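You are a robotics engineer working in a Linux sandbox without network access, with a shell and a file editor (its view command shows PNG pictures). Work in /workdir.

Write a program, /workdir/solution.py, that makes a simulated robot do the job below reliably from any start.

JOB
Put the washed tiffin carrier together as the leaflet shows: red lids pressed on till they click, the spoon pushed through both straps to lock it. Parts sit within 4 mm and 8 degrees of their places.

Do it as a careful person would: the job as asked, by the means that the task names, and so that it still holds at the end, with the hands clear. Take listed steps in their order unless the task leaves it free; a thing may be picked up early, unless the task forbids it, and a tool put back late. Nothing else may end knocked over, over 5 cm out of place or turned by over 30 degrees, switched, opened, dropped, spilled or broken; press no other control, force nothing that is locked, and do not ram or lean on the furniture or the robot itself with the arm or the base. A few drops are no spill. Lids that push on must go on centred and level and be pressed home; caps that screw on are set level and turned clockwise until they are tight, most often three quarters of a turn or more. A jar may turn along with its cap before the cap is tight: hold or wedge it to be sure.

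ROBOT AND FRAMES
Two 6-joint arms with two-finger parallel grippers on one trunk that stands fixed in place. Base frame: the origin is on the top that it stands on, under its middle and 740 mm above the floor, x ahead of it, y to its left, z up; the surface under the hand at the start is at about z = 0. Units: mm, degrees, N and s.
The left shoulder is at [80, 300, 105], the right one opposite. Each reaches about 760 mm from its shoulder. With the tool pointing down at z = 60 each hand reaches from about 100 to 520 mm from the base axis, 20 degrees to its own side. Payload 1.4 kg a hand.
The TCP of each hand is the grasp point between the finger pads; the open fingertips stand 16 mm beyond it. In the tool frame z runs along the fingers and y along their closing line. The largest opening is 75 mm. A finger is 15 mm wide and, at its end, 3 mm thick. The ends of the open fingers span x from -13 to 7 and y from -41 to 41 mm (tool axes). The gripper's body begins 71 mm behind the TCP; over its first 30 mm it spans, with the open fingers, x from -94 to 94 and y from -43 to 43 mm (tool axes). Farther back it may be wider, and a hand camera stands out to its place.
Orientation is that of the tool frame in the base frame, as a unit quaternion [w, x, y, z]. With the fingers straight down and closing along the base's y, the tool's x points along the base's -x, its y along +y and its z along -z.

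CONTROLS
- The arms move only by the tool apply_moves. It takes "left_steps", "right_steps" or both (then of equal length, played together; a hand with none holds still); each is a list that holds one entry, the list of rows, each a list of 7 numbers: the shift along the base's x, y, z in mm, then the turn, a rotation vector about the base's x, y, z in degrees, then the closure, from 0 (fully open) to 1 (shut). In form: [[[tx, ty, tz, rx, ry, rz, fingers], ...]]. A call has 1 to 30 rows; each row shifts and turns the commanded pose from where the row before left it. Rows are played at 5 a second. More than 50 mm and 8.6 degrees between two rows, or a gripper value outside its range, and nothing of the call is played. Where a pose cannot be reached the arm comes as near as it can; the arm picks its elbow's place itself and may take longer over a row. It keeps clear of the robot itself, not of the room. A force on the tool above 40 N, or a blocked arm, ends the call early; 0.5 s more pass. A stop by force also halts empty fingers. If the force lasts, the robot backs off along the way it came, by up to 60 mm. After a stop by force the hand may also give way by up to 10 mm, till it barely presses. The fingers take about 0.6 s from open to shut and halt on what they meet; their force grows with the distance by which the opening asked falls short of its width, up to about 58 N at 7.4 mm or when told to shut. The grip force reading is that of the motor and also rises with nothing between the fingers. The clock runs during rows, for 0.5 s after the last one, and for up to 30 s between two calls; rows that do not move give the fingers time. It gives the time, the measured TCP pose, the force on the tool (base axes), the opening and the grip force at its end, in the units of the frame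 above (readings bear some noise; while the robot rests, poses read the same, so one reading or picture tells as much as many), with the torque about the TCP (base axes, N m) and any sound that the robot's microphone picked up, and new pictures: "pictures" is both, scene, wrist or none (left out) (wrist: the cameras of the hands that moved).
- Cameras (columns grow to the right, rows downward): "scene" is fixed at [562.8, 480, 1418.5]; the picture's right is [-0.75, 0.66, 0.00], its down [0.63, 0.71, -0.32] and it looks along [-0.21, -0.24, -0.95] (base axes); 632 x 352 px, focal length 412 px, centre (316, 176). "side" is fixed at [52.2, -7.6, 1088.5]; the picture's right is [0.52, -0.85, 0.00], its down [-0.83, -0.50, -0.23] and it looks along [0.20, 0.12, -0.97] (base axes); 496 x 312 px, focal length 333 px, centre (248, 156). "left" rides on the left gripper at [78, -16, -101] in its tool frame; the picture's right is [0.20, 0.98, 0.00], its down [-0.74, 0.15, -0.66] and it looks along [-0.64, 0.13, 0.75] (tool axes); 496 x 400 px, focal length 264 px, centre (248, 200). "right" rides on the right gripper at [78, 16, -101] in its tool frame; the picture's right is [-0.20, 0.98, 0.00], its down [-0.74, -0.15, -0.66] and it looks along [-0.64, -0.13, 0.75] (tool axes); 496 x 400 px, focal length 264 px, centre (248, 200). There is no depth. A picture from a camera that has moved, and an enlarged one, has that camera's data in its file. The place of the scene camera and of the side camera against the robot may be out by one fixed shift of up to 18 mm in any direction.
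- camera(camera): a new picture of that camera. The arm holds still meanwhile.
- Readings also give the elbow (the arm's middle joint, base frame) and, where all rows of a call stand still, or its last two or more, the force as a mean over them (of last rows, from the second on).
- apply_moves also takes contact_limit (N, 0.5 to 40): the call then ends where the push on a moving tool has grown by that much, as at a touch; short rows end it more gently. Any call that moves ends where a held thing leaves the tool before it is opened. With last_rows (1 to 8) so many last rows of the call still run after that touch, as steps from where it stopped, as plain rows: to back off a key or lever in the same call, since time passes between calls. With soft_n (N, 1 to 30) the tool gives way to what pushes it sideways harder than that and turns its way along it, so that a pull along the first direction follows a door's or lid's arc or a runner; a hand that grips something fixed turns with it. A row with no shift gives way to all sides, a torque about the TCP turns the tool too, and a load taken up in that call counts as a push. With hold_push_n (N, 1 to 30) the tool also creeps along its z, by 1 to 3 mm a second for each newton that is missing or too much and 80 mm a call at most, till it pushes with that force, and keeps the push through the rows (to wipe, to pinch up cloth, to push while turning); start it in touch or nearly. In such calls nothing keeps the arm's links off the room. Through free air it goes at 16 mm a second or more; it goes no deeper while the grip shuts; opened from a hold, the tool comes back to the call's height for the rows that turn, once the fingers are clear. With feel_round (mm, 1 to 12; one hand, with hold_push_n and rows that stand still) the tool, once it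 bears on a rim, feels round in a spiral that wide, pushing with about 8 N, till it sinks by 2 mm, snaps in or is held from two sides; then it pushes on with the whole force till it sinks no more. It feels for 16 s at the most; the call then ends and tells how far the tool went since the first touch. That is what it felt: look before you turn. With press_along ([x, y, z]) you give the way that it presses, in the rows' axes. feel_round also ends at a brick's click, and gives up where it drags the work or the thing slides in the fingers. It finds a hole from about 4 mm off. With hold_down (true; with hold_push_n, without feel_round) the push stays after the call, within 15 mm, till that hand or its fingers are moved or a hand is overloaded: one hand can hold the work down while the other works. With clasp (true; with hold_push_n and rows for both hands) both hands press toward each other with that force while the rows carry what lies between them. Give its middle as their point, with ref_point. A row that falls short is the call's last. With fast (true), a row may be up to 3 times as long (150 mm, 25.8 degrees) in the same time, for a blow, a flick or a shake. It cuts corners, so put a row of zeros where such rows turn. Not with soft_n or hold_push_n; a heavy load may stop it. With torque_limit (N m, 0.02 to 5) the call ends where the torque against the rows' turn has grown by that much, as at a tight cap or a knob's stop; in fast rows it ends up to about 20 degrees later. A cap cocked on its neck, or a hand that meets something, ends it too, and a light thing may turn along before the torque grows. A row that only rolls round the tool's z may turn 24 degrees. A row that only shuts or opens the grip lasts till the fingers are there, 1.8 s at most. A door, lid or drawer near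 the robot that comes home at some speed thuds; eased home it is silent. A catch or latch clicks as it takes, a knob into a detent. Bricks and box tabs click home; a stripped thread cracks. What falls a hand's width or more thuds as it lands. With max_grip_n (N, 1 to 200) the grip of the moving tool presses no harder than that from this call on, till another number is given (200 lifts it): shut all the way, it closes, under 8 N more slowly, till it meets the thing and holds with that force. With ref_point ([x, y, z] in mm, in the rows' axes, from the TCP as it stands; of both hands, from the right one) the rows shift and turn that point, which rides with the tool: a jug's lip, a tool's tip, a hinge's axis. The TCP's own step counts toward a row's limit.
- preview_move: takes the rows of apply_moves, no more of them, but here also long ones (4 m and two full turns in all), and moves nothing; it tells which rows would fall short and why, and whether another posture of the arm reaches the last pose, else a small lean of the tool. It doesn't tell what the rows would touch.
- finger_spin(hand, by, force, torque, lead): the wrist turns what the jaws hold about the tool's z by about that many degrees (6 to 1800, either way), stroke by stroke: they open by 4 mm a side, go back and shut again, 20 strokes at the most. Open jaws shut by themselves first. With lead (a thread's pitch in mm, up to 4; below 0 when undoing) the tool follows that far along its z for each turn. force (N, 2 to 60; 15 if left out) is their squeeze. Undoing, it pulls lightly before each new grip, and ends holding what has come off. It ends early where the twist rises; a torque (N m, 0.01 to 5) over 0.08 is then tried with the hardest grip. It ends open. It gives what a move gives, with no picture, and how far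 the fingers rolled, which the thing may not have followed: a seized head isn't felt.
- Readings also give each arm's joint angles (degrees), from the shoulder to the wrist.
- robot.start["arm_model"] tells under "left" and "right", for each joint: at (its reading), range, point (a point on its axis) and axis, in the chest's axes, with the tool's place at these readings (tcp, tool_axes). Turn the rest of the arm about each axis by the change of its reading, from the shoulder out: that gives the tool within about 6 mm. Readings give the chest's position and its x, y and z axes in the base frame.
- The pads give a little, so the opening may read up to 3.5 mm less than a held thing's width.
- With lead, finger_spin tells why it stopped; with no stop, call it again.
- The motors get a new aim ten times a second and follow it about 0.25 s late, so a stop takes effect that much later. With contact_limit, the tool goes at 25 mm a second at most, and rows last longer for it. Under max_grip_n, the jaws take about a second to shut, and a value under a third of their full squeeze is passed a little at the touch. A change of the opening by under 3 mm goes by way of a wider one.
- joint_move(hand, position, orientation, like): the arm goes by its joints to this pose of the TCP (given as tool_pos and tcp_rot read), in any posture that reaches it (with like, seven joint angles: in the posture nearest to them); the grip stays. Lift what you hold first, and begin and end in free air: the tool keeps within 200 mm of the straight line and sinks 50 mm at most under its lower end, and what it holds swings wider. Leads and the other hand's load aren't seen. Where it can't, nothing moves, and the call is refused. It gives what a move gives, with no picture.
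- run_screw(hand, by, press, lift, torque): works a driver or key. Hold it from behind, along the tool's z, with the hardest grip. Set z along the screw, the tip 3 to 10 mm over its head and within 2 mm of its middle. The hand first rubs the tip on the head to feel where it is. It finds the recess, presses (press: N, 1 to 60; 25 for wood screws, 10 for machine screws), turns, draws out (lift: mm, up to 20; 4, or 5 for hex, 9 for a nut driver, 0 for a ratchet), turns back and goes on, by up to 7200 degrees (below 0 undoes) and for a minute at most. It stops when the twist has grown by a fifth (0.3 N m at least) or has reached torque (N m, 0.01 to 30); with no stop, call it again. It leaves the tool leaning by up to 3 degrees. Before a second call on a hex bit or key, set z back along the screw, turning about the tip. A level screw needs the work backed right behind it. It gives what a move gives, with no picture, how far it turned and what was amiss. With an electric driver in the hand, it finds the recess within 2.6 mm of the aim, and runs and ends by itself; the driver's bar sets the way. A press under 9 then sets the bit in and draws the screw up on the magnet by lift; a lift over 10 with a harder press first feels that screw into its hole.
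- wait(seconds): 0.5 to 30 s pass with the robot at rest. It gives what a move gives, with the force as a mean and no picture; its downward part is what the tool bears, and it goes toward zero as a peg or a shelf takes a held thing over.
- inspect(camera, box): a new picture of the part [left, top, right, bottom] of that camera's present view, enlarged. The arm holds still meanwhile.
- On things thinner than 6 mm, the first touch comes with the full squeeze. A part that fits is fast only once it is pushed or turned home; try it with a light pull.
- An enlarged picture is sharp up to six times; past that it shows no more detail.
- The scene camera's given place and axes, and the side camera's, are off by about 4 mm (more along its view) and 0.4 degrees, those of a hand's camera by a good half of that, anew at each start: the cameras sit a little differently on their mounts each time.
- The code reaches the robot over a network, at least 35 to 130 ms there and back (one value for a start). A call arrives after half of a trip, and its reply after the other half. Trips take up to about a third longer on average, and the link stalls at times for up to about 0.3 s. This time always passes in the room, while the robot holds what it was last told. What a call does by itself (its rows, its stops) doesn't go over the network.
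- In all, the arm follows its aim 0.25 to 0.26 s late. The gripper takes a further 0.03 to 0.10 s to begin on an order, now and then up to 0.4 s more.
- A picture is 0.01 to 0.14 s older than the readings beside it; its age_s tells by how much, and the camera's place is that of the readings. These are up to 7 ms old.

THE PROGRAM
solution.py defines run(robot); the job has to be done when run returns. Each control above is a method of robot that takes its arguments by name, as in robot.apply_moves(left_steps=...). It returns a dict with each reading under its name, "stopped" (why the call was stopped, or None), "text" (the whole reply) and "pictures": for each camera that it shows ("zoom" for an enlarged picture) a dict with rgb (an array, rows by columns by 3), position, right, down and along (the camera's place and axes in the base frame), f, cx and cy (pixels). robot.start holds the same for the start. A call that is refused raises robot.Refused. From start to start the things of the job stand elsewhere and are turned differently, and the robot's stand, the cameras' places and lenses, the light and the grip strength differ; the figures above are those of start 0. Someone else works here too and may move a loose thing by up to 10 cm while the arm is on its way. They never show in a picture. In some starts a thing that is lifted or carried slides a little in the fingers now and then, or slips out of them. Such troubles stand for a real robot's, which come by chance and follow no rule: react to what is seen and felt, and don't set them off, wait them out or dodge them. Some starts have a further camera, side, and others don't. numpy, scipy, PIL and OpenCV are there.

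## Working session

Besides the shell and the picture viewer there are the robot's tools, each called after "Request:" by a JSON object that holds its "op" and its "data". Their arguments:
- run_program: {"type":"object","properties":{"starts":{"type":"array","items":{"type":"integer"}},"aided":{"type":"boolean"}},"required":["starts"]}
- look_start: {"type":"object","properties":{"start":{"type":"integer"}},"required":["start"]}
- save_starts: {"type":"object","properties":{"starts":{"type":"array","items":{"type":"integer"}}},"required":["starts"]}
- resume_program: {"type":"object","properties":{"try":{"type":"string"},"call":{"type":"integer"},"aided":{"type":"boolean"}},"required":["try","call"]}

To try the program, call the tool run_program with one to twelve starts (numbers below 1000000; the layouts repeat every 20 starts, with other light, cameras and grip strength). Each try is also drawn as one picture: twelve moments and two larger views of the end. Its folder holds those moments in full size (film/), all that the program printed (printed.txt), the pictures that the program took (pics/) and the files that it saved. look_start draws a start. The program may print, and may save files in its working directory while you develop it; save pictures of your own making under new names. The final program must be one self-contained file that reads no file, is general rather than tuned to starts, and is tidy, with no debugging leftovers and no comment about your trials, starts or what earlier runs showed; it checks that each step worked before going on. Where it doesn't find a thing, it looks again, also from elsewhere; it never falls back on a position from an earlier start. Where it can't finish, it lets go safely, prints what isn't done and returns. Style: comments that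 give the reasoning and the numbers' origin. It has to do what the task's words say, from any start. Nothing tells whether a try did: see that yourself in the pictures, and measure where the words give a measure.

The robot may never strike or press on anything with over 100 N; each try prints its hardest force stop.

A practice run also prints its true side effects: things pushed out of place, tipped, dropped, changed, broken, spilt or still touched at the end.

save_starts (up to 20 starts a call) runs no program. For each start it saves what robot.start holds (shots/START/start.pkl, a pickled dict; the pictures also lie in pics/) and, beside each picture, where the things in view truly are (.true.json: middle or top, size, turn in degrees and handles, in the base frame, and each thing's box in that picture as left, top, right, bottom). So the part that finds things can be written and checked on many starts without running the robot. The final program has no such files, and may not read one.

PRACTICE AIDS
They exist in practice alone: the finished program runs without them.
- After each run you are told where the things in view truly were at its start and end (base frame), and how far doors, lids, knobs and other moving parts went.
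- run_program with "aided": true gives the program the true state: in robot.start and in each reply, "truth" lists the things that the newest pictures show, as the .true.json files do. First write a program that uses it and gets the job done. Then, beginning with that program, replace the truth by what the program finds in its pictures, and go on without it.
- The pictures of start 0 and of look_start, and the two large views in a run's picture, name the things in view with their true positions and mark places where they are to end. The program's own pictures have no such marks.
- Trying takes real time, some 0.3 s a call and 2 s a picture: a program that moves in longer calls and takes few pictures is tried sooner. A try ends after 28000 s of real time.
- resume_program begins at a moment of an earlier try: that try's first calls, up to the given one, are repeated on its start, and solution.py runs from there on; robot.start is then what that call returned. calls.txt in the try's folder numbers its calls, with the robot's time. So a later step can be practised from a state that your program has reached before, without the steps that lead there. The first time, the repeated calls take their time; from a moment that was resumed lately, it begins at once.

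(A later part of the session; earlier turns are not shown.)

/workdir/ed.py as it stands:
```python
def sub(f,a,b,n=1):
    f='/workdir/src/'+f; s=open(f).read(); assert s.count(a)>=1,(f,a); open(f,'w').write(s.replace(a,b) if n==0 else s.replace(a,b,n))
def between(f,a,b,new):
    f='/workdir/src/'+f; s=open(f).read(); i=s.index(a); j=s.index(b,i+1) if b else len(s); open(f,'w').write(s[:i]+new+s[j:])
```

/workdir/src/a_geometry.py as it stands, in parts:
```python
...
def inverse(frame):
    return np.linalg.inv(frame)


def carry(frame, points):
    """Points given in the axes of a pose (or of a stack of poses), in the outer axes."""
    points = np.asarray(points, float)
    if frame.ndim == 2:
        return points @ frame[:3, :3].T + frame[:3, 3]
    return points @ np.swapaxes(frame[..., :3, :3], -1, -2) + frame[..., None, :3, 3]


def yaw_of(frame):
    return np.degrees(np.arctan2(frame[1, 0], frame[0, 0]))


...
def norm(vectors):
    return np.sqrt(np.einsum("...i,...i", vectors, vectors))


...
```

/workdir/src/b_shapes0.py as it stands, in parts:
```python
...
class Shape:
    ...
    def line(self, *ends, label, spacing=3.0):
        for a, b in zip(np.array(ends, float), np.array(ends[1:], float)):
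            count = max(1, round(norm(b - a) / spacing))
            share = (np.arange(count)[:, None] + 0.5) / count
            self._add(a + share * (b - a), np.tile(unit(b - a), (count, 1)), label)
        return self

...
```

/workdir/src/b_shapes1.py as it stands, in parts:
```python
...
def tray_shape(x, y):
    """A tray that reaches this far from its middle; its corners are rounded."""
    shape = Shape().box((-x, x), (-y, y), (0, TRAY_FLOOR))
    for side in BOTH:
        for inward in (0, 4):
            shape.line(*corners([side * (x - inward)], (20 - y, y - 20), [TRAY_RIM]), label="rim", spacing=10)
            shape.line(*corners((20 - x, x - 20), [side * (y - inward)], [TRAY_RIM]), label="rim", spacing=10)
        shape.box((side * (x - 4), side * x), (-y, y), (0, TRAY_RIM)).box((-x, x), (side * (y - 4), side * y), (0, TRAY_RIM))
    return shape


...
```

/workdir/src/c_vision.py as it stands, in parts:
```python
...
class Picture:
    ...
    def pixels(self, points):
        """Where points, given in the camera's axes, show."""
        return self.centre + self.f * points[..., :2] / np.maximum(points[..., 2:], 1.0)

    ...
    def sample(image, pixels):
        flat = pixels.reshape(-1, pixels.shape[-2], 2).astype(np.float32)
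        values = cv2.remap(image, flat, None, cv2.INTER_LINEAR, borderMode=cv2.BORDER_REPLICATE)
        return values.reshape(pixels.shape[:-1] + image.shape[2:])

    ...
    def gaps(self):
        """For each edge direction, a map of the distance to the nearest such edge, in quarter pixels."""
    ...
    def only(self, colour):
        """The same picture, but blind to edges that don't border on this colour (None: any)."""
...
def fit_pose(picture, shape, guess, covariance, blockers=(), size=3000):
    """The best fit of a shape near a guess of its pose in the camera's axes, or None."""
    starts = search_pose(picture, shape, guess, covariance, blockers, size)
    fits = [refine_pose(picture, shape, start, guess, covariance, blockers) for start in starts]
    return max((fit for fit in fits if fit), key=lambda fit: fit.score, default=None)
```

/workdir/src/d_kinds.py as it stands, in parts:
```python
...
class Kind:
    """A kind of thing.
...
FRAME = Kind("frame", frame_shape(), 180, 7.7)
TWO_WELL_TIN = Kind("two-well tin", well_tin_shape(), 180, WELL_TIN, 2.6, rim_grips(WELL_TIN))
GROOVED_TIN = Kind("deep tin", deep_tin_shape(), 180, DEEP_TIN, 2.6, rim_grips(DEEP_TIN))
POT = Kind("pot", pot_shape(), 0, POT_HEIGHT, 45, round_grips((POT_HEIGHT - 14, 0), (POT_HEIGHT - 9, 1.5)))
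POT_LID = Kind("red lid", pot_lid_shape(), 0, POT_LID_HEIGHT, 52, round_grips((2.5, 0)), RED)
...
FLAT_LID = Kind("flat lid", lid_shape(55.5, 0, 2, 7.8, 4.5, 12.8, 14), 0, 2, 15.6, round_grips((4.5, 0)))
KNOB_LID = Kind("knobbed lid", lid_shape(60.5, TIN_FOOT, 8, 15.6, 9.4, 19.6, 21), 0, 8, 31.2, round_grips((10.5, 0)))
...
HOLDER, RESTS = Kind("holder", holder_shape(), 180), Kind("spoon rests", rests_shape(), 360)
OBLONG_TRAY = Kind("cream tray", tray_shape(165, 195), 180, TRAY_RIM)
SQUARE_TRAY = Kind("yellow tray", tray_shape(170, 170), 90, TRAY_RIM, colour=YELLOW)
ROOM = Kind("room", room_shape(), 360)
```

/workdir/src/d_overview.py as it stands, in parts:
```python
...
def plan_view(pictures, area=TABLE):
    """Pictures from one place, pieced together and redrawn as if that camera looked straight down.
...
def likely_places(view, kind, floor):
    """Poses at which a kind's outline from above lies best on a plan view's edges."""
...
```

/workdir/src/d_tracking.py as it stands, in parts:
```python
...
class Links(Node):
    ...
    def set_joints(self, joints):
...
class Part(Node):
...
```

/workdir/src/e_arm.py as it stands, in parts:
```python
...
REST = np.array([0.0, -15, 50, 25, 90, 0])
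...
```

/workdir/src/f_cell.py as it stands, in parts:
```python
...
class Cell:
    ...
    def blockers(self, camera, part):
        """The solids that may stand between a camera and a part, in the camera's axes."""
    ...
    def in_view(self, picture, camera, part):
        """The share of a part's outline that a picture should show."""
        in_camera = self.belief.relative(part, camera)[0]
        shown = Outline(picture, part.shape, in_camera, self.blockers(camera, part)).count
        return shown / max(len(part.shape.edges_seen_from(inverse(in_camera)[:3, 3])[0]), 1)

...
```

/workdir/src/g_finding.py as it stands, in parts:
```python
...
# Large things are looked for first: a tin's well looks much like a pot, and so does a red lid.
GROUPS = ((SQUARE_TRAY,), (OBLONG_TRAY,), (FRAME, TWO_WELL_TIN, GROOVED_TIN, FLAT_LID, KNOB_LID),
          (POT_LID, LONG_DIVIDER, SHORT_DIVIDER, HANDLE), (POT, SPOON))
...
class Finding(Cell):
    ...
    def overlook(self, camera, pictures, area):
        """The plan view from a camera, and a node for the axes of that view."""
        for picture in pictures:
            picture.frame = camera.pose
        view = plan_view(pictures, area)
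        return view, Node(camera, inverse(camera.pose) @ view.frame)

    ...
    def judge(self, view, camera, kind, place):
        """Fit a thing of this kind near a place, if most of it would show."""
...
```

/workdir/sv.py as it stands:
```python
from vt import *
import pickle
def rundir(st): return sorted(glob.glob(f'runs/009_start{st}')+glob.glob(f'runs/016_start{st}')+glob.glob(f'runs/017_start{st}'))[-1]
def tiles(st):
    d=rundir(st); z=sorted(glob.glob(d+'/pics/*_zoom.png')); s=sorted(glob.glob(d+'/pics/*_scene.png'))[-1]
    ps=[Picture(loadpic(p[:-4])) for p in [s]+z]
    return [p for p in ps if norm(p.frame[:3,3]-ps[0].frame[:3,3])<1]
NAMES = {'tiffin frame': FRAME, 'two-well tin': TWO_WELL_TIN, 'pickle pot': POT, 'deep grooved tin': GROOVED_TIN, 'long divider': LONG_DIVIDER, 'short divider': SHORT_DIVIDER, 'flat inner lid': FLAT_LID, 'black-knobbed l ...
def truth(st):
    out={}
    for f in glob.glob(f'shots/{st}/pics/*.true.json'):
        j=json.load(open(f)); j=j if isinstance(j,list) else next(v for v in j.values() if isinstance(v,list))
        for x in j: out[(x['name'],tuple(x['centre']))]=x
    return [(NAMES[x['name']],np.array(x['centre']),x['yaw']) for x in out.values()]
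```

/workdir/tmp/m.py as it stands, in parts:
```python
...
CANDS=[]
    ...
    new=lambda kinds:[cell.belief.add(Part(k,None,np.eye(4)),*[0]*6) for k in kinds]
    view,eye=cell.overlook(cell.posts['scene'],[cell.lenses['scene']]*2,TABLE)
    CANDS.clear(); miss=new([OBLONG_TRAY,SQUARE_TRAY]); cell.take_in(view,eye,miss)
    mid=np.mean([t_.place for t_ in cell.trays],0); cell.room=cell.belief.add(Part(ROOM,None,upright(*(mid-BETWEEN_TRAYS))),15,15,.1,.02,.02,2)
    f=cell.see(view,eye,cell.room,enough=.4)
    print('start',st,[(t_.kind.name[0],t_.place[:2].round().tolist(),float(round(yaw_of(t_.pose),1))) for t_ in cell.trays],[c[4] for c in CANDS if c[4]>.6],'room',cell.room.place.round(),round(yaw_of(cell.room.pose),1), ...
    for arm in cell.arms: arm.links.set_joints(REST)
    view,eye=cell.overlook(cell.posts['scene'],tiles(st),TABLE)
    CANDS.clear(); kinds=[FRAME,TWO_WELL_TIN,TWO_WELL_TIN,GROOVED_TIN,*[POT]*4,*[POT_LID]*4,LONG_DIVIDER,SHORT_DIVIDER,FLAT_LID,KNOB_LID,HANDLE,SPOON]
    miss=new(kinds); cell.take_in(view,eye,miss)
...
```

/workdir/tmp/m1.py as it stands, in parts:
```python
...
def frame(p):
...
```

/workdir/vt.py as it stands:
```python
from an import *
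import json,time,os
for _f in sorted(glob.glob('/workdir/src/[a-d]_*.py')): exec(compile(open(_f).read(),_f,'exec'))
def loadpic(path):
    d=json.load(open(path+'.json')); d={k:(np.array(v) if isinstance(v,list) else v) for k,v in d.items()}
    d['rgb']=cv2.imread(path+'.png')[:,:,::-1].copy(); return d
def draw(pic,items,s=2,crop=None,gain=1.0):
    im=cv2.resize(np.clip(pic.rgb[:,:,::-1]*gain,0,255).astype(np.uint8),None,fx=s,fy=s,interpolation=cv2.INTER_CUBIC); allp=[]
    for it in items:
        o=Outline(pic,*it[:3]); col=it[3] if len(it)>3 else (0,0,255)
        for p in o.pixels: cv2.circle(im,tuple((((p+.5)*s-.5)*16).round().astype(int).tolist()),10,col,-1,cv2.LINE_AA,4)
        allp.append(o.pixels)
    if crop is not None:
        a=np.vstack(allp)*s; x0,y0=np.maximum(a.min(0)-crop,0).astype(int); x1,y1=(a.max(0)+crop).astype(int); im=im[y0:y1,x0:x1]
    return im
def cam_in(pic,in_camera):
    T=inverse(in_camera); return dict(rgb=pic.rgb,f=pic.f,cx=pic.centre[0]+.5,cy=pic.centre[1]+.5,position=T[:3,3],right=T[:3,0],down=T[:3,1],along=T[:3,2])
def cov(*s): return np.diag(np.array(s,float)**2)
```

```bash
cd /workdir && python3 - <<'EOF'
s=open('tmp/m.py').read()
s=s.replace("""    view,eye=cell.overlook(cell.posts['scene'],[cell.lenses['scene']]*2,TABLE)
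""","""    for arm in cell.arms: arm.links.set_joints(REST)
    view,eye=cell.overlook(cell.posts['scene'],tiles(st),TABLE)
""").replace("""    for arm in cell.arms: arm.links.set_joints(REST)
    view,eye=cell.overlook(cell.posts['scene'],tiles(st),TABLE)
    CANDS.clear(); kinds""","""    view.frame=eye.pose
    CANDS.clear(); kinds""").replace("[c[4] for c in CANDS if c[4]>.6]","[c[4] for c in CANDS if c[4]>.4]")
open('tmp/m.py','w').write(s)
EOF
python3 tmp/m.py 0 1 2 3 4 5 6 7 8 9 10 2>&1 | cut -c1-700
```

```text
start 0 [('y', [393.0, 422.0], 90.0), ('c', [394.0, -123.0], -0.1)] [0.83, 0.82, 0.43, 0.9, 0.62, 0.58, 0.6, 0.57, 0.53, 0.54] room [578. 161.  -0.] 0.0 0.86 cam [-5. -4. 31.]
 | frame *89/82 | two-we *81/80 *50/50 MISSING | deep t  MISSING | pot *92/90 *89/82 *86/83 94/94 98/97 *93/90 *52/46 *85/82 WRONG(506,0) WRONG(556,0) | red li 98/98 *99/99 *99/99 88/89 | long d *89/89 | short  *88/88 *81/81 | flat l *91/83 68/51 68/49 67/44 | knobbe *100/100 64/53 65/52 | handle *84/82 | spoon *91/88 77/56 85/58 77/62 77/52 5.2s err 22..26
start 1 [('y', [366.0, 406.0], 0.9), ('c', [367.0, -137.0], 0.8)] [0.68, 0.42, 0.87, 0.68, 0.54, 0.61, 0.59, 0.46, 0.58] room [564. 143.  -0.] -0.1 0.9 cam [-7.  0.  6.]
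 | frame *80/80 | two-we *76/76 *80/78 61/48 *37/33 | deep t *74/69 | pot *91/86 *88/83 *95/96 *93/93 *57/47 *54/46 | red li *99/100 *98/98 98/98 99/99 | long d *64/64 *23/23 *22/22 | short  *58/58 MISSING | flat l 68/46 67/51 *77/76 | knobbe 62/50 *89/90 65/57 | handle *77/77 | spoon *89/85 74/50 74/49 76/58 75/50 4.9s err 3..9
start 2 [('y', [374.0, 423.0], 90.0), ('c', [369.0, -126.0], -179.8)] [0.72, 0.41, 0.95, 0.8, 0.55, 0.51, 0.54, 0.46, 0.54] room [561. 154.  -0.] -0.5 0.91 cam [-6.  1. 12.]
 | frame *86/85 | two-we *89/87 *45/35 *80/81 *43/36 *43/34 | deep t 63/65 *78/73 *34/30 | pot *86/78 *84/78 *89/84 *91/90 *50/41 *54/49 | red li 99/99 *100/100 99/99 *99/99 | long d *76/76 | short  *72/72 | flat l *91/84 62/42 61/45 61/45 | knobbe 61/49 61/52 *90/91 80/73 | handle *86/86 | spoon *92/83 68/46 *48/58 77/53 61/47 4.9s err 1..18
start 3 [('y', [369.0, 421.0], 89.9), ('c', [371.0, -126.0], -0.0)] [0.85, 0.73, 0.92, 0.6, 0.52, 0.5, 0.49, 0.47, 0.51] room [554. 160.  -0.] -0.1 0.9 cam [-2.  3. 31.]
 | frame *84/72 | two-we *77/81 *47/46 MISSING | deep t *65/73 *31/27 | pot *88/85 *92/88 99/98 *90/86 93/92 *90/91 *53/47 *62/52 *53/44 *57/52 WRONG(660,0) WRONG(609,0) | red li *99/99 *97/97 98/98 MISSING | long d *80/80 | short  *88/88 | flat l *93/87 73/56 61/42 77/50 | knobbe 69/50 *100/100 65/50 *20/16 | handle *81/79 *47/35 | spoon *93/92 77/53 64/45 79/57 5.2s err 1..13
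start 4 [('y', [327.0, 265.0], 89.0), ('c', [323.0, -287.0], 0.2)] [0.9, 0.57, 0.96, 0.59, 0.57, 0.66, 0.53, 0.59, 0.53] room [514. -11.  -0.] 0.1 0.97 cam [-12.   5.  23.]
 | frame *78/73 63/51 | two-we *81/78 *50/47 *44/36 61/57 MISSING | deep t *72/67 | pot *92/89 90/83 *88/84 84/79 *88/82 *82/79 *47/41 *33/25 WRONG(258,0) | red li 99/99 *98/99 *98/99 98/99 | long d *84/84 *39/39 | short  *85/85 *37/37 | flat l *92/85 65/49 75/61 | knobbe 63/50 *99/99 64/53 66/58 | handle *85/84 | spoon *91/86 61/50 62/49 5.2s err 1..14
start 5 [('y', [383.0, 414.0], 0.0), ('c', [381.0, -132.0], 0.1)] [0.8, 0.8, 0.94, 0.62, 0.56, 0.59, 0.5, 0.43, 0.55] room [564. 155.  -0.] 0.0 0.88 cam [ 0. -1. 34.]
 | frame 67/74 *75/72 | two-we *82/85 *75/78 | deep t *72/76 | pot *92/89 *90/86 *89/83 *92/89 *92/89 *57/48 *90/84 | red li 99/100 100/100 *100/100 *97/98 | long d *71/71 | short  *92/92 *85/85 | flat l 79/60 *92/84 70/45 61/45 66/44 | knobbe *100/100 64/48 | handle *91/91 | spoon *91/85 75/55 78/59 67/55 82/59 76/77 71/49 5.2s err 9..16
start 6 [('y', [372.0, 409.0], 0.4), ('c', [376.0, -130.0], -179.6)] [0.82, 0.96, 0.51, 0.55, 0.54, 0.53, 0.45, 0.47] room [562. 140.  -0.] -0.3 0.99 cam [-8.  7.  8.]
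 | frame *82/81 | two-we 64/58 *83/82 *43/37 MISSING | deep t *74/73 *39/35 | pot *96/94 *87/79 *93/89 *88/82 | red li 99/99 99/99 *99/99 *99/99 | long d *41/41 *85/85 | short  *84/84 *40/40 | flat l 74/50 *91/83 72/53 | knobbe 63/50 78/71 70/61 MISSING | handle *85/84 | spoon *92/88 78/49 77/52 72/52 74/56 78/60 5.2s err 2..8
start 7 [('y', [330.0, 257.0], 89.9), ('c', [329.0, -290.0], 179.8)] [0.88, 0.47, 0.94, 0.97, 0.6, 0.53, 0.51, 0.55, 0.58] room [516. -11.   0.] -0.5 0.97 cam [-9.  1. -8.]
 | frame *76/75 66/49 | two-we *77/73 *76/76 *41/37 *40/35 | deep t *67/64 | pot *89/82 *92/88 *87/80 *89/90 *42/37 | red li *99/99 *98/98 96/97 MISSING | long d *81/81 *36/36 | short  *83/83 *30/30 | flat l *86/75 75/50 71/52 70/54 | knobbe 61/48 *99/99 68/60 64/54 70/59 | handle  MISSING | spoon *90/86 63/63 75/55 62/62 64/55 74/50 5.1s err 7..11
start 8 [('y', [387.0, 409.0], 90.2), ('c', [386.0, -158.0], -179.9)] [0.84, 0.85, 0.44, 0.95, 0.58, 0.54, 0.49, 0.59, 0.52, 0.53] room [582. 139.  -0.] -0.9 0.97 cam [-10.  -1.  29.]
 | frame *83/79 | two-we *82/79 *80/80 *41/31 63/55 | deep t *79/76 *34/26 | pot *92/86 *88/81 *88/83 *88/81 *50/45 *46/44 | red li *100/100 98/99 *99/100 96/97 | long d *87/87 *88/88 | short  *86/86 *86/86 | flat l *89/80 66/53 | knobbe *99/99 72/66 65/55 | handle 61/49 MISSING | spoon *95/91 76/49 77/51 63/46 62/56 76/56 5.0s err 13..21
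start 9 [('y', [335.0, 285.0], 0.4), ('c', [341.0, -263.0], 0.6)] [0.89, 0.89, 0.68, 0.67, 0.58, 0.53, 0.49, 0.51] room [522.  19.  -0.] 0.3 0.87 cam [-7. -0. 21.]
 | frame *54/49 MISSING | two-we *87/85 *51/49 *43/41 *78/78 62/64 | deep t *71/74 *72/74 | pot *96/96 *92/89 *75/74 *70/66 65/71 | red li *99/99 *100/100 100/100 MISSING | long d *76/76 | short  *86/86 | flat l *99/97 73/59 64/43 73/56 75/48 68/60 | knobbe *99/99 63/53 | handle *85/78 | spoon 85/61 71/50 77/53 67/50 80/56 WRONG(493,179) 5.1s err 23..32
start 10 [('y', [375.0, 424.0], 90.4), ('c', [375.0, -126.0], 0.3)] [0.71, 0.95, 0.55, 0.63, 0.58, 0.49, 0.49] room [564. 156.  -0.] 0.1 0.9 cam [-9. -1. 23.]
 | frame *80/71 | two-we *78/78 *84/83 *41/30 *45/35 | deep t *77/73 | pot *92/89 *89/83 *86/83 *82/76 *48/45 *41/39 *43/35 68/60 | red li *98/99 *99/99 99/100 92/94 | long d *76/76 *27/27 | short  *64/64 *33/33 | flat l *90/82 64/43 61/48 61/44 | knobbe *90/91 75/68 | handle *78/79 | spoon *91/85 *51/66 63/49 77/57 74/54 77/58 5.0s err 4..19
```

```bash
cd /workdir && cat > tmp/m3.py <<'EOF'
import sys; sys.path.insert(0,'/workdir')
from sv import *
# tray edges, in a plan view aligned by the true places of the low round parts
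rows=[]
for st in (5,8,0,3):
    v=plan_view(tiles(st)); tr=truth(st); A=[];B=[]
    for kind in (POT_LID,KNOB_LID,FLAT_LID,POT):
        for k,p,y in tr:
            if k is not kind: continue
            z=round(p[2]-kind.height/2-.01); z=4 if z>2 else 0
            c=[T for T in list(likely_places(v.only(kind.colour),kind,z))[:12] if norm((T[:3,3]-p)[:2])<35]
            if not c: continue
            f=fit_pose(v,kind.shape,inverse(v.frame)@c[0],cov(3,3,.1,.1,.1,.1)); 
            if f and f.support>.8: A.append((v.frame@f.in_camera)[:2,3]); B.append(p[:2])
    A=np.array(A);B=np.array(B); M,_=cv2.estimateAffine2D(B.astype(np.float32),A.astype(np.float32),method=cv2.LMEDS); print(st,len(A),M.round(3).tolist(),np.abs(B@M[:,:2].T+M[:,2]-A).max().round(1))
    def profile(a,b,n):
        ts=np.arange(-12,12.1,1.); pts=np.array([[np.array(a)+(np.array(b)-a)*u+np.array(n)*t for u in np.linspace(0,1,40)] for t in ts]); q=pts@M[:,:2].T+M[:,2]
        px=v.pixels(carry(inverse(v.frame),np.concatenate([q,np.full(q.shape[:2]+(1,),10.)],-1).reshape(-1,3))).reshape(q.shape)
        return np.median(v.sample(v.rgb,px),axis=1).astype(np.uint8)
    dy=-20*(st==8); pr=[]
    for (x0,x1),(y0,y1) in (((205,535),(-330+dy,60+dy)),((200,540),(240,580))):
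        pr+=[profile((x0,y0+30),(x0,y1-30),(-1,0)),profile((x1,y0+30),(x1,y1-30),(1,0)),profile((x0+30,y0),(x1-30,y0),(0,-1)),profile((x0+30,y1),(x1-30,y1),(0,1))]
    rows.append(np.array(pr+[np.zeros_like(pr[0])]))
im=cv2.resize(np.vstack(rows)[:,:,::-1],None,fx=24,fy=14,interpolation=cv2.INTER_NEAREST); cv2.line(im,(300,0),(300,600),(0,0,255),1); cv2.imwrite('tmp/a.png',im)
EOF
rm -f tmp/a.png; python3 tmp/m3.py
```

```text
5 7 [[1.001, -0.005, 11.979], [0.001, 0.994, -0.965]] 2.1
8 8 [[0.988, 0.002, 12.929], [-0.003, 0.991, -4.43]] 2.1
0 8 [[0.991, -0.0, 21.615], [-0.005, 0.996, 5.283]] 0.8
3 8 [[0.994, 0.001, 2.669], [0.002, 0.994, 9.604]] 0.5
```

View /workdir/tmp/a.png

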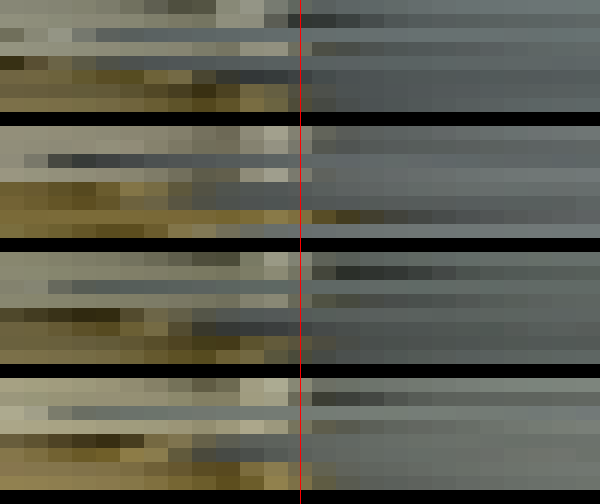

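```bash
cd /workdir && python3 - <<'EOF'
from ed import *
sub('d_kinds.py','OBLONG_TRAY = Kind("cream tray", tray_shape(165, 195)','CREAM_TRAY = Kind("cream tray", tray_shape(165, 190)')
sub('d_kinds.py','SQUARE_TRAY = Kind("yellow tray", tray_shape(170, 170), 90','YELLOW_TRAY = Kind("yellow tray", tray_shape(165, 170), 180')
sub('g_finding.py','((SQUARE_TRAY,), (OBLONG_TRAY,)','((YELLOW_TRAY,), (CREAM_TRAY,)')
sub('b_shapes1.py','for inward in (0, 4)','for inward in (0, 3)')
sub('b_shapes1.py','(-180.0, -12.5, 0.0)'.replace('(','[').replace(')',']'),'[-180.0, -10.0, 0.0]')
EOF
sed -i 's/OBLONG_TRAY/CREAM_TRAY/; s/SQUARE_TRAY/YELLOW_TRAY/' tmp/m.py
cat >> tmp/m.py <<'EOF'
    if os.environ.get('D'):
        im=draw(view,[(p.shape,inverse(view.frame)@p.pose,cell.blockers(eye,p)) for p in cell.parts+cell.trays+[cell.room]],1); cv2.imwrite('tmp/a.png',im)
EOF
rm -f tmp/a.png; D=1 python3 tmp/m.py 9 3 4 0 2>&1 | cut -c1-700
```

```text
start 9 [('y', [335.0, 284.0], 0.5), ('c', [339.0, -263.0], -179.6)] [0.97, 0.57, 0.52, 0.51, 0.96, 0.71, 0.6, 0.53, 0.55, 0.57, 0.55] room [521.  18.  -0.] 0.3 0.87 cam [-6. -1. 20.]
 | frame *55/50 MISSING | two-we *87/86 *78/77 *39/34 *78/78 62/64 | deep t *72/74 | pot *96/96 *92/89 *75/73 *70/66 *65/71 | red li *99/99 *100/100 100/100 MISSING | long d *75/75 | short  *81/81 | flat l *99/97 73/59 62/41 73/56 75/48 69/61 | knobbe *99/99 63/52 | handle *85/78 | spoon 71/51 71/45 77/53 76/49 68/51 71/69 WRONG(304,-90) 5.2s err 22..30
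start 3 [('y', [371.0, 416.0], -0.0), ('c', [371.0, -128.0], -0.1)] [0.96, 0.5, 0.61, 0.97, 0.61, 0.53, 0.52, 0.51, 0.48, 0.47] room [556. 157.  -0.] 0.4 0.87 cam [-2.  2. 20.]
 | frame *85/73 | two-we *77/81 *46/43 MISSING | deep t *64/72 | pot *88/85 *91/87 94/93 99/97 *90/85 *90/90 *53/46 *61/51 *51/42 *57/52 WRONG(656,0) WRONG(606,0) | red li *95/96 *99/99 98/98 MISSING | long d *81/81 | short  *86/86 | flat l *93/87 62/40 71/54 62/42 76/50 | knobbe *100/100 68/49 65/50 65/51 | handle *82/80 61/52 | spoon *92/92 *44/54 77/57 63/45 79/55 5.1s err 2..9
start 4 [('y', [321.0, 264.0], 178.5), ('c', [319.0, -285.0], -0.2)] [0.94, 0.6, 0.52, 0.56, 0.99, 0.65, 0.63, 0.68, 0.51, 0.56, 0.5] room [514. -12.  -0.] 0.6 0.96 cam [-13.   6.  16.]
 | frame *79/74 62/50 | two-we *80/78 62/57 *45/39 *49/46 *79/80 | deep t *73/68 | pot *92/89 *88/85 *87/81 *82/79 *57/56 *29/24 | red li 98/99 *99/99 *98/99 98/99 | long d *84/84 *38/38 | short  *84/84 *35/35 | flat l *92/84 67/49 71/57 | knobbe 63/50 *99/99 64/54 67/59 | handle *86/84 | spoon *91/86 74/58 5.3s err 1..9
start 0 [('y', [392.0, 421.0], -0.8), ('c', [392.0, -125.0], 180.0)] [0.93, 0.95, 0.62, 0.61, 0.53, 0.56, 0.51, 0.47] room [578. 160.  -0.] 0.0 0.86 cam [-5. -4. 31.]
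 | frame *89/83 | two-we *81/80 *52/51 MISSING | deep t  MISSING | pot *92/90 *89/82 *86/83 94/94 98/97 *93/90 *53/47 *85/82 WRONG(506,0) WRONG(555,0) | red li 98/98 *99/99 *99/99 87/89 | long d *89/89 | short  *88/88 *80/80 | flat l *91/83 68/50 68/49 67/44 | knobbe *100/100 64/53 65/52 | handle *84/82 | spoon *91/88 79/57 89/70 76/61 77/52 5.2s err 22..26
```

View /workdir/tmp/a.png

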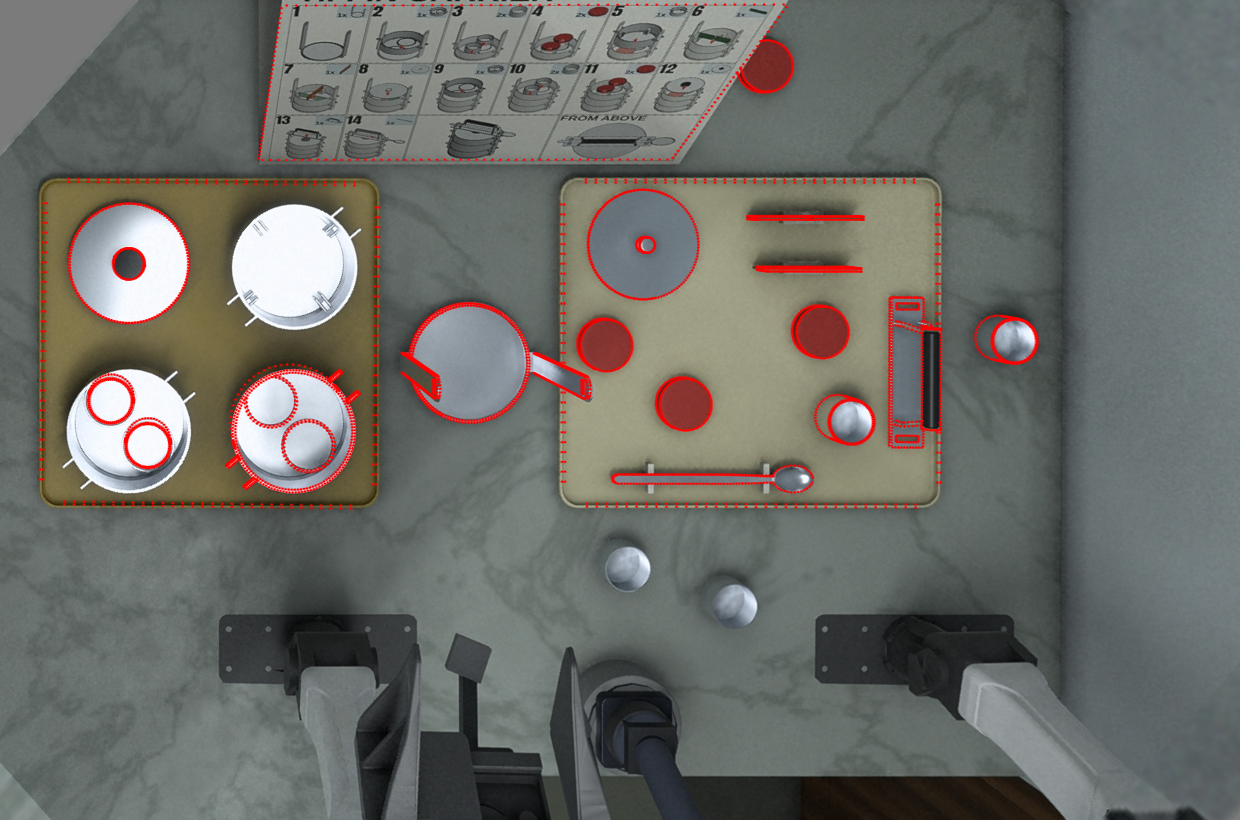

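```bash
cd /workdir && cat > tmp/m4.py <<'EOF'
import sys; sys.path.insert(0,'/workdir')
from sv import *
ims=[]
for st,kind,xy in ((0,GROOVED_TIN,(470,335)),(0,TWO_WELL_TIN,(310,495)),(3,TWO_WELL_TIN,(292,500)),(9,FRAME,(325,10))):
    v=plan_view(tiles(st)); c=list(likely_places(v,kind,4)); print(st,[k for k,T in enumerate(c) if norm(T[:2,3]-xy)<25],[T[:2,3].round() for T in c if norm(T[:2,3]-xy)<25])
    p=v.pixels(carry(inverse(v.frame),[*xy,40])).astype(int); sl=np.s_[p[1]-90:p[1]+90,p[0]-90:p[0]+90]
    e=(v.gaps.min(0)==0)[sl]; im=v.rgb[sl][:,:,::-1].copy(); im2=im//2; im2[e]=(0,255,0)
    ims.append(cv2.resize(np.vstack([im,im2]),None,fx=2,fy=2,interpolation=cv2.INTER_NEAREST))
cv2.imwrite('tmp/a.png',np.hstack(ims))
EOF
rm -f tmp/a.png; python3 tmp/m4.py
```

```text
0 [1] [array([468., 332.])]
0 [3, 5] [array([309., 491.]), array([321., 489.])]
3 [2] [array([292., 497.])]
9 [0] [array([312.,  14.])]
```

View /workdir/tmp/a.png

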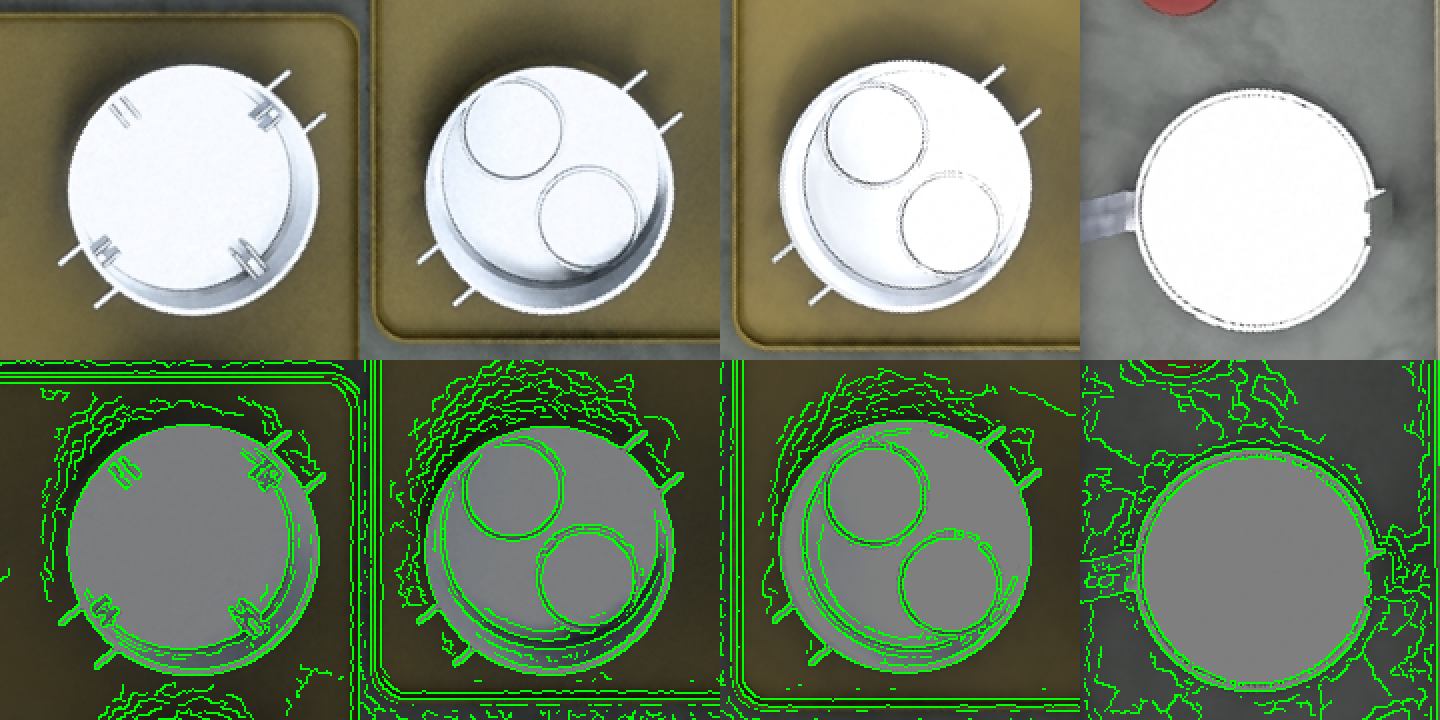

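```bash
cd /workdir && cat >> tmp/m.py <<'EOF'
    if os.environ.get('K'):
        kind=globals()[os.environ['K']]; cell.parts=[]
        for T in list(likely_places(view,kind,4))[:6]:
            part=Part(kind,None,T); f=cell.judge(view,eye,kind,T)
            print(T[:3,3].round(),'in view %.2f'%cell.in_view(view,eye,part), f and ((view.frame@f.in_camera)[:3,3].round(),round(yaw_of(view.frame@f.in_camera)),round(f.support,2),{str(l):round(float(f.matched[f.labels==l].mean()),2) for l in set(f.labels)}))
EOF
K=GROOVED_TIN python3 tmp/m.py 0 2>&1 | tail -6| cut -c1-300; K=TWO_WELL_TIN python3 tmp/m.py 0 2>&1 | tail -6| cut -c1-300;  K=FRAME python3 tmp/m.py 9 2>&1 | tail -6| cut -c1-300
```

```text
[380. 169.   4.] in view 1.00 (array([376., 166., -14.]), 95, 0.46, {'rim': 0.89, 'prong': 0.23, 'wall': 0.73, 'inner': 0.06})
[312. 340.   4.] in view 1.00 (array([312., 342.,   6.]), 130, 0.53, {'rim': 0.85, 'prong': 0.8, 'wall': 0.74, 'inner': 0.12})
[326. 500.   4.] in view 1.00 (array([323., 503.,  -8.]), 80, 0.35, {'rim': 0.54, 'prong': 0.17, 'wall': 0.68, 'inner': 0.21})
[324. 344.   4.] in view 1.00 (array([321., 342.,  -9.]), 0, 0.36, {'rim': 0.6, 'prong': 0.04, 'wall': 0.51, 'inner': 0.24})
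[475. 502.   4.] in view 1.00 (array([478., 502.,  16.]), 65, 0.41, {'rim': 0.76, 'prong': 0.07, 'wall': 0.78, 'inner': 0.24})
[312. 502.   4.] in view 1.00 (array([312., 502.,   9.]), 130, 0.48, {'rim': 0.76, 'prong': 0.78, 'wall': 0.68, 'inner': 0.01})
[377. 167.   4.] in view 1.00 (array([376., 165.,  -9.]), 89, 0.55, {'wall': 0.77, 'prong': 0.28, 'inner': 0.12, 'rim': 0.89})
[310. 341.   4.] in view 1.00 (array([312., 341.,  14.]), 130, 0.81, {'wall': 0.78, 'prong': 0.75, 'inner': 0.81, 'rim': 0.84})
[324. 500.   4.] in view 1.00 (array([324., 504.,   7.]), 119, 0.4, {'wall': 0.73, 'prong': 0.3, 'inner': 0.14, 'rim': 0.53})
[476. 502.   4.] in view 1.00 (array([475., 503.,   1.]), 112, 0.39, {'wall': 1.0, 'prong': 0.13, 'inner': 0.08, 'rim': 0.62})
[322. 343.   4.] in view 1.00 (array([320., 342.,  -9.]), 120, 0.47, {'wall': 0.49, 'prong': 0.44, 'inner': 0.24, 'rim': 0.62})
[480. 349.   4.] in view 1.00 (array([482., 348.,   2.]), 119, 0.37, {'wall': 0.23, 'prong': 0.51, 'inner': 0.04, 'rim': 0.53})
[319.  17.   4.] in view 1.00 (array([318.,  19.,  -1.]), 49, 0.55, {'window': 0.33, 'ring': 0.81, 'strap': 0.36})
[254. 198.   4.] in view 1.00 (array([251., 201., -12.]), 174, 0.51, {'window': 0.52, 'ring': 0.68, 'strap': 0.36})
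[ 441. -155.    4.] in view 1.00 (array([ 442., -156.,   -9.]), 169, 0.37, {'window': 0.54, 'ring': 0.64, 'strap': 0.09})
[415. 198.   4.] in view 1.00 (array([421., 201.,  -2.]), 163, 0.51, {'window': 0.36, 'ring': 0.63, 'strap': 0.42})
[252. 361.   4.] in view 1.00 (array([252., 366.,  -9.]), 168, 0.56, {'window': 0.48, 'ring': 0.66, 'strap': 0.49})
[248. 379.   4.] in view 1.00 (array([251., 371.,  25.]), 166, 0.59, {'window': 0.14, 'ring': 0.87, 'strap': 0.42})
```

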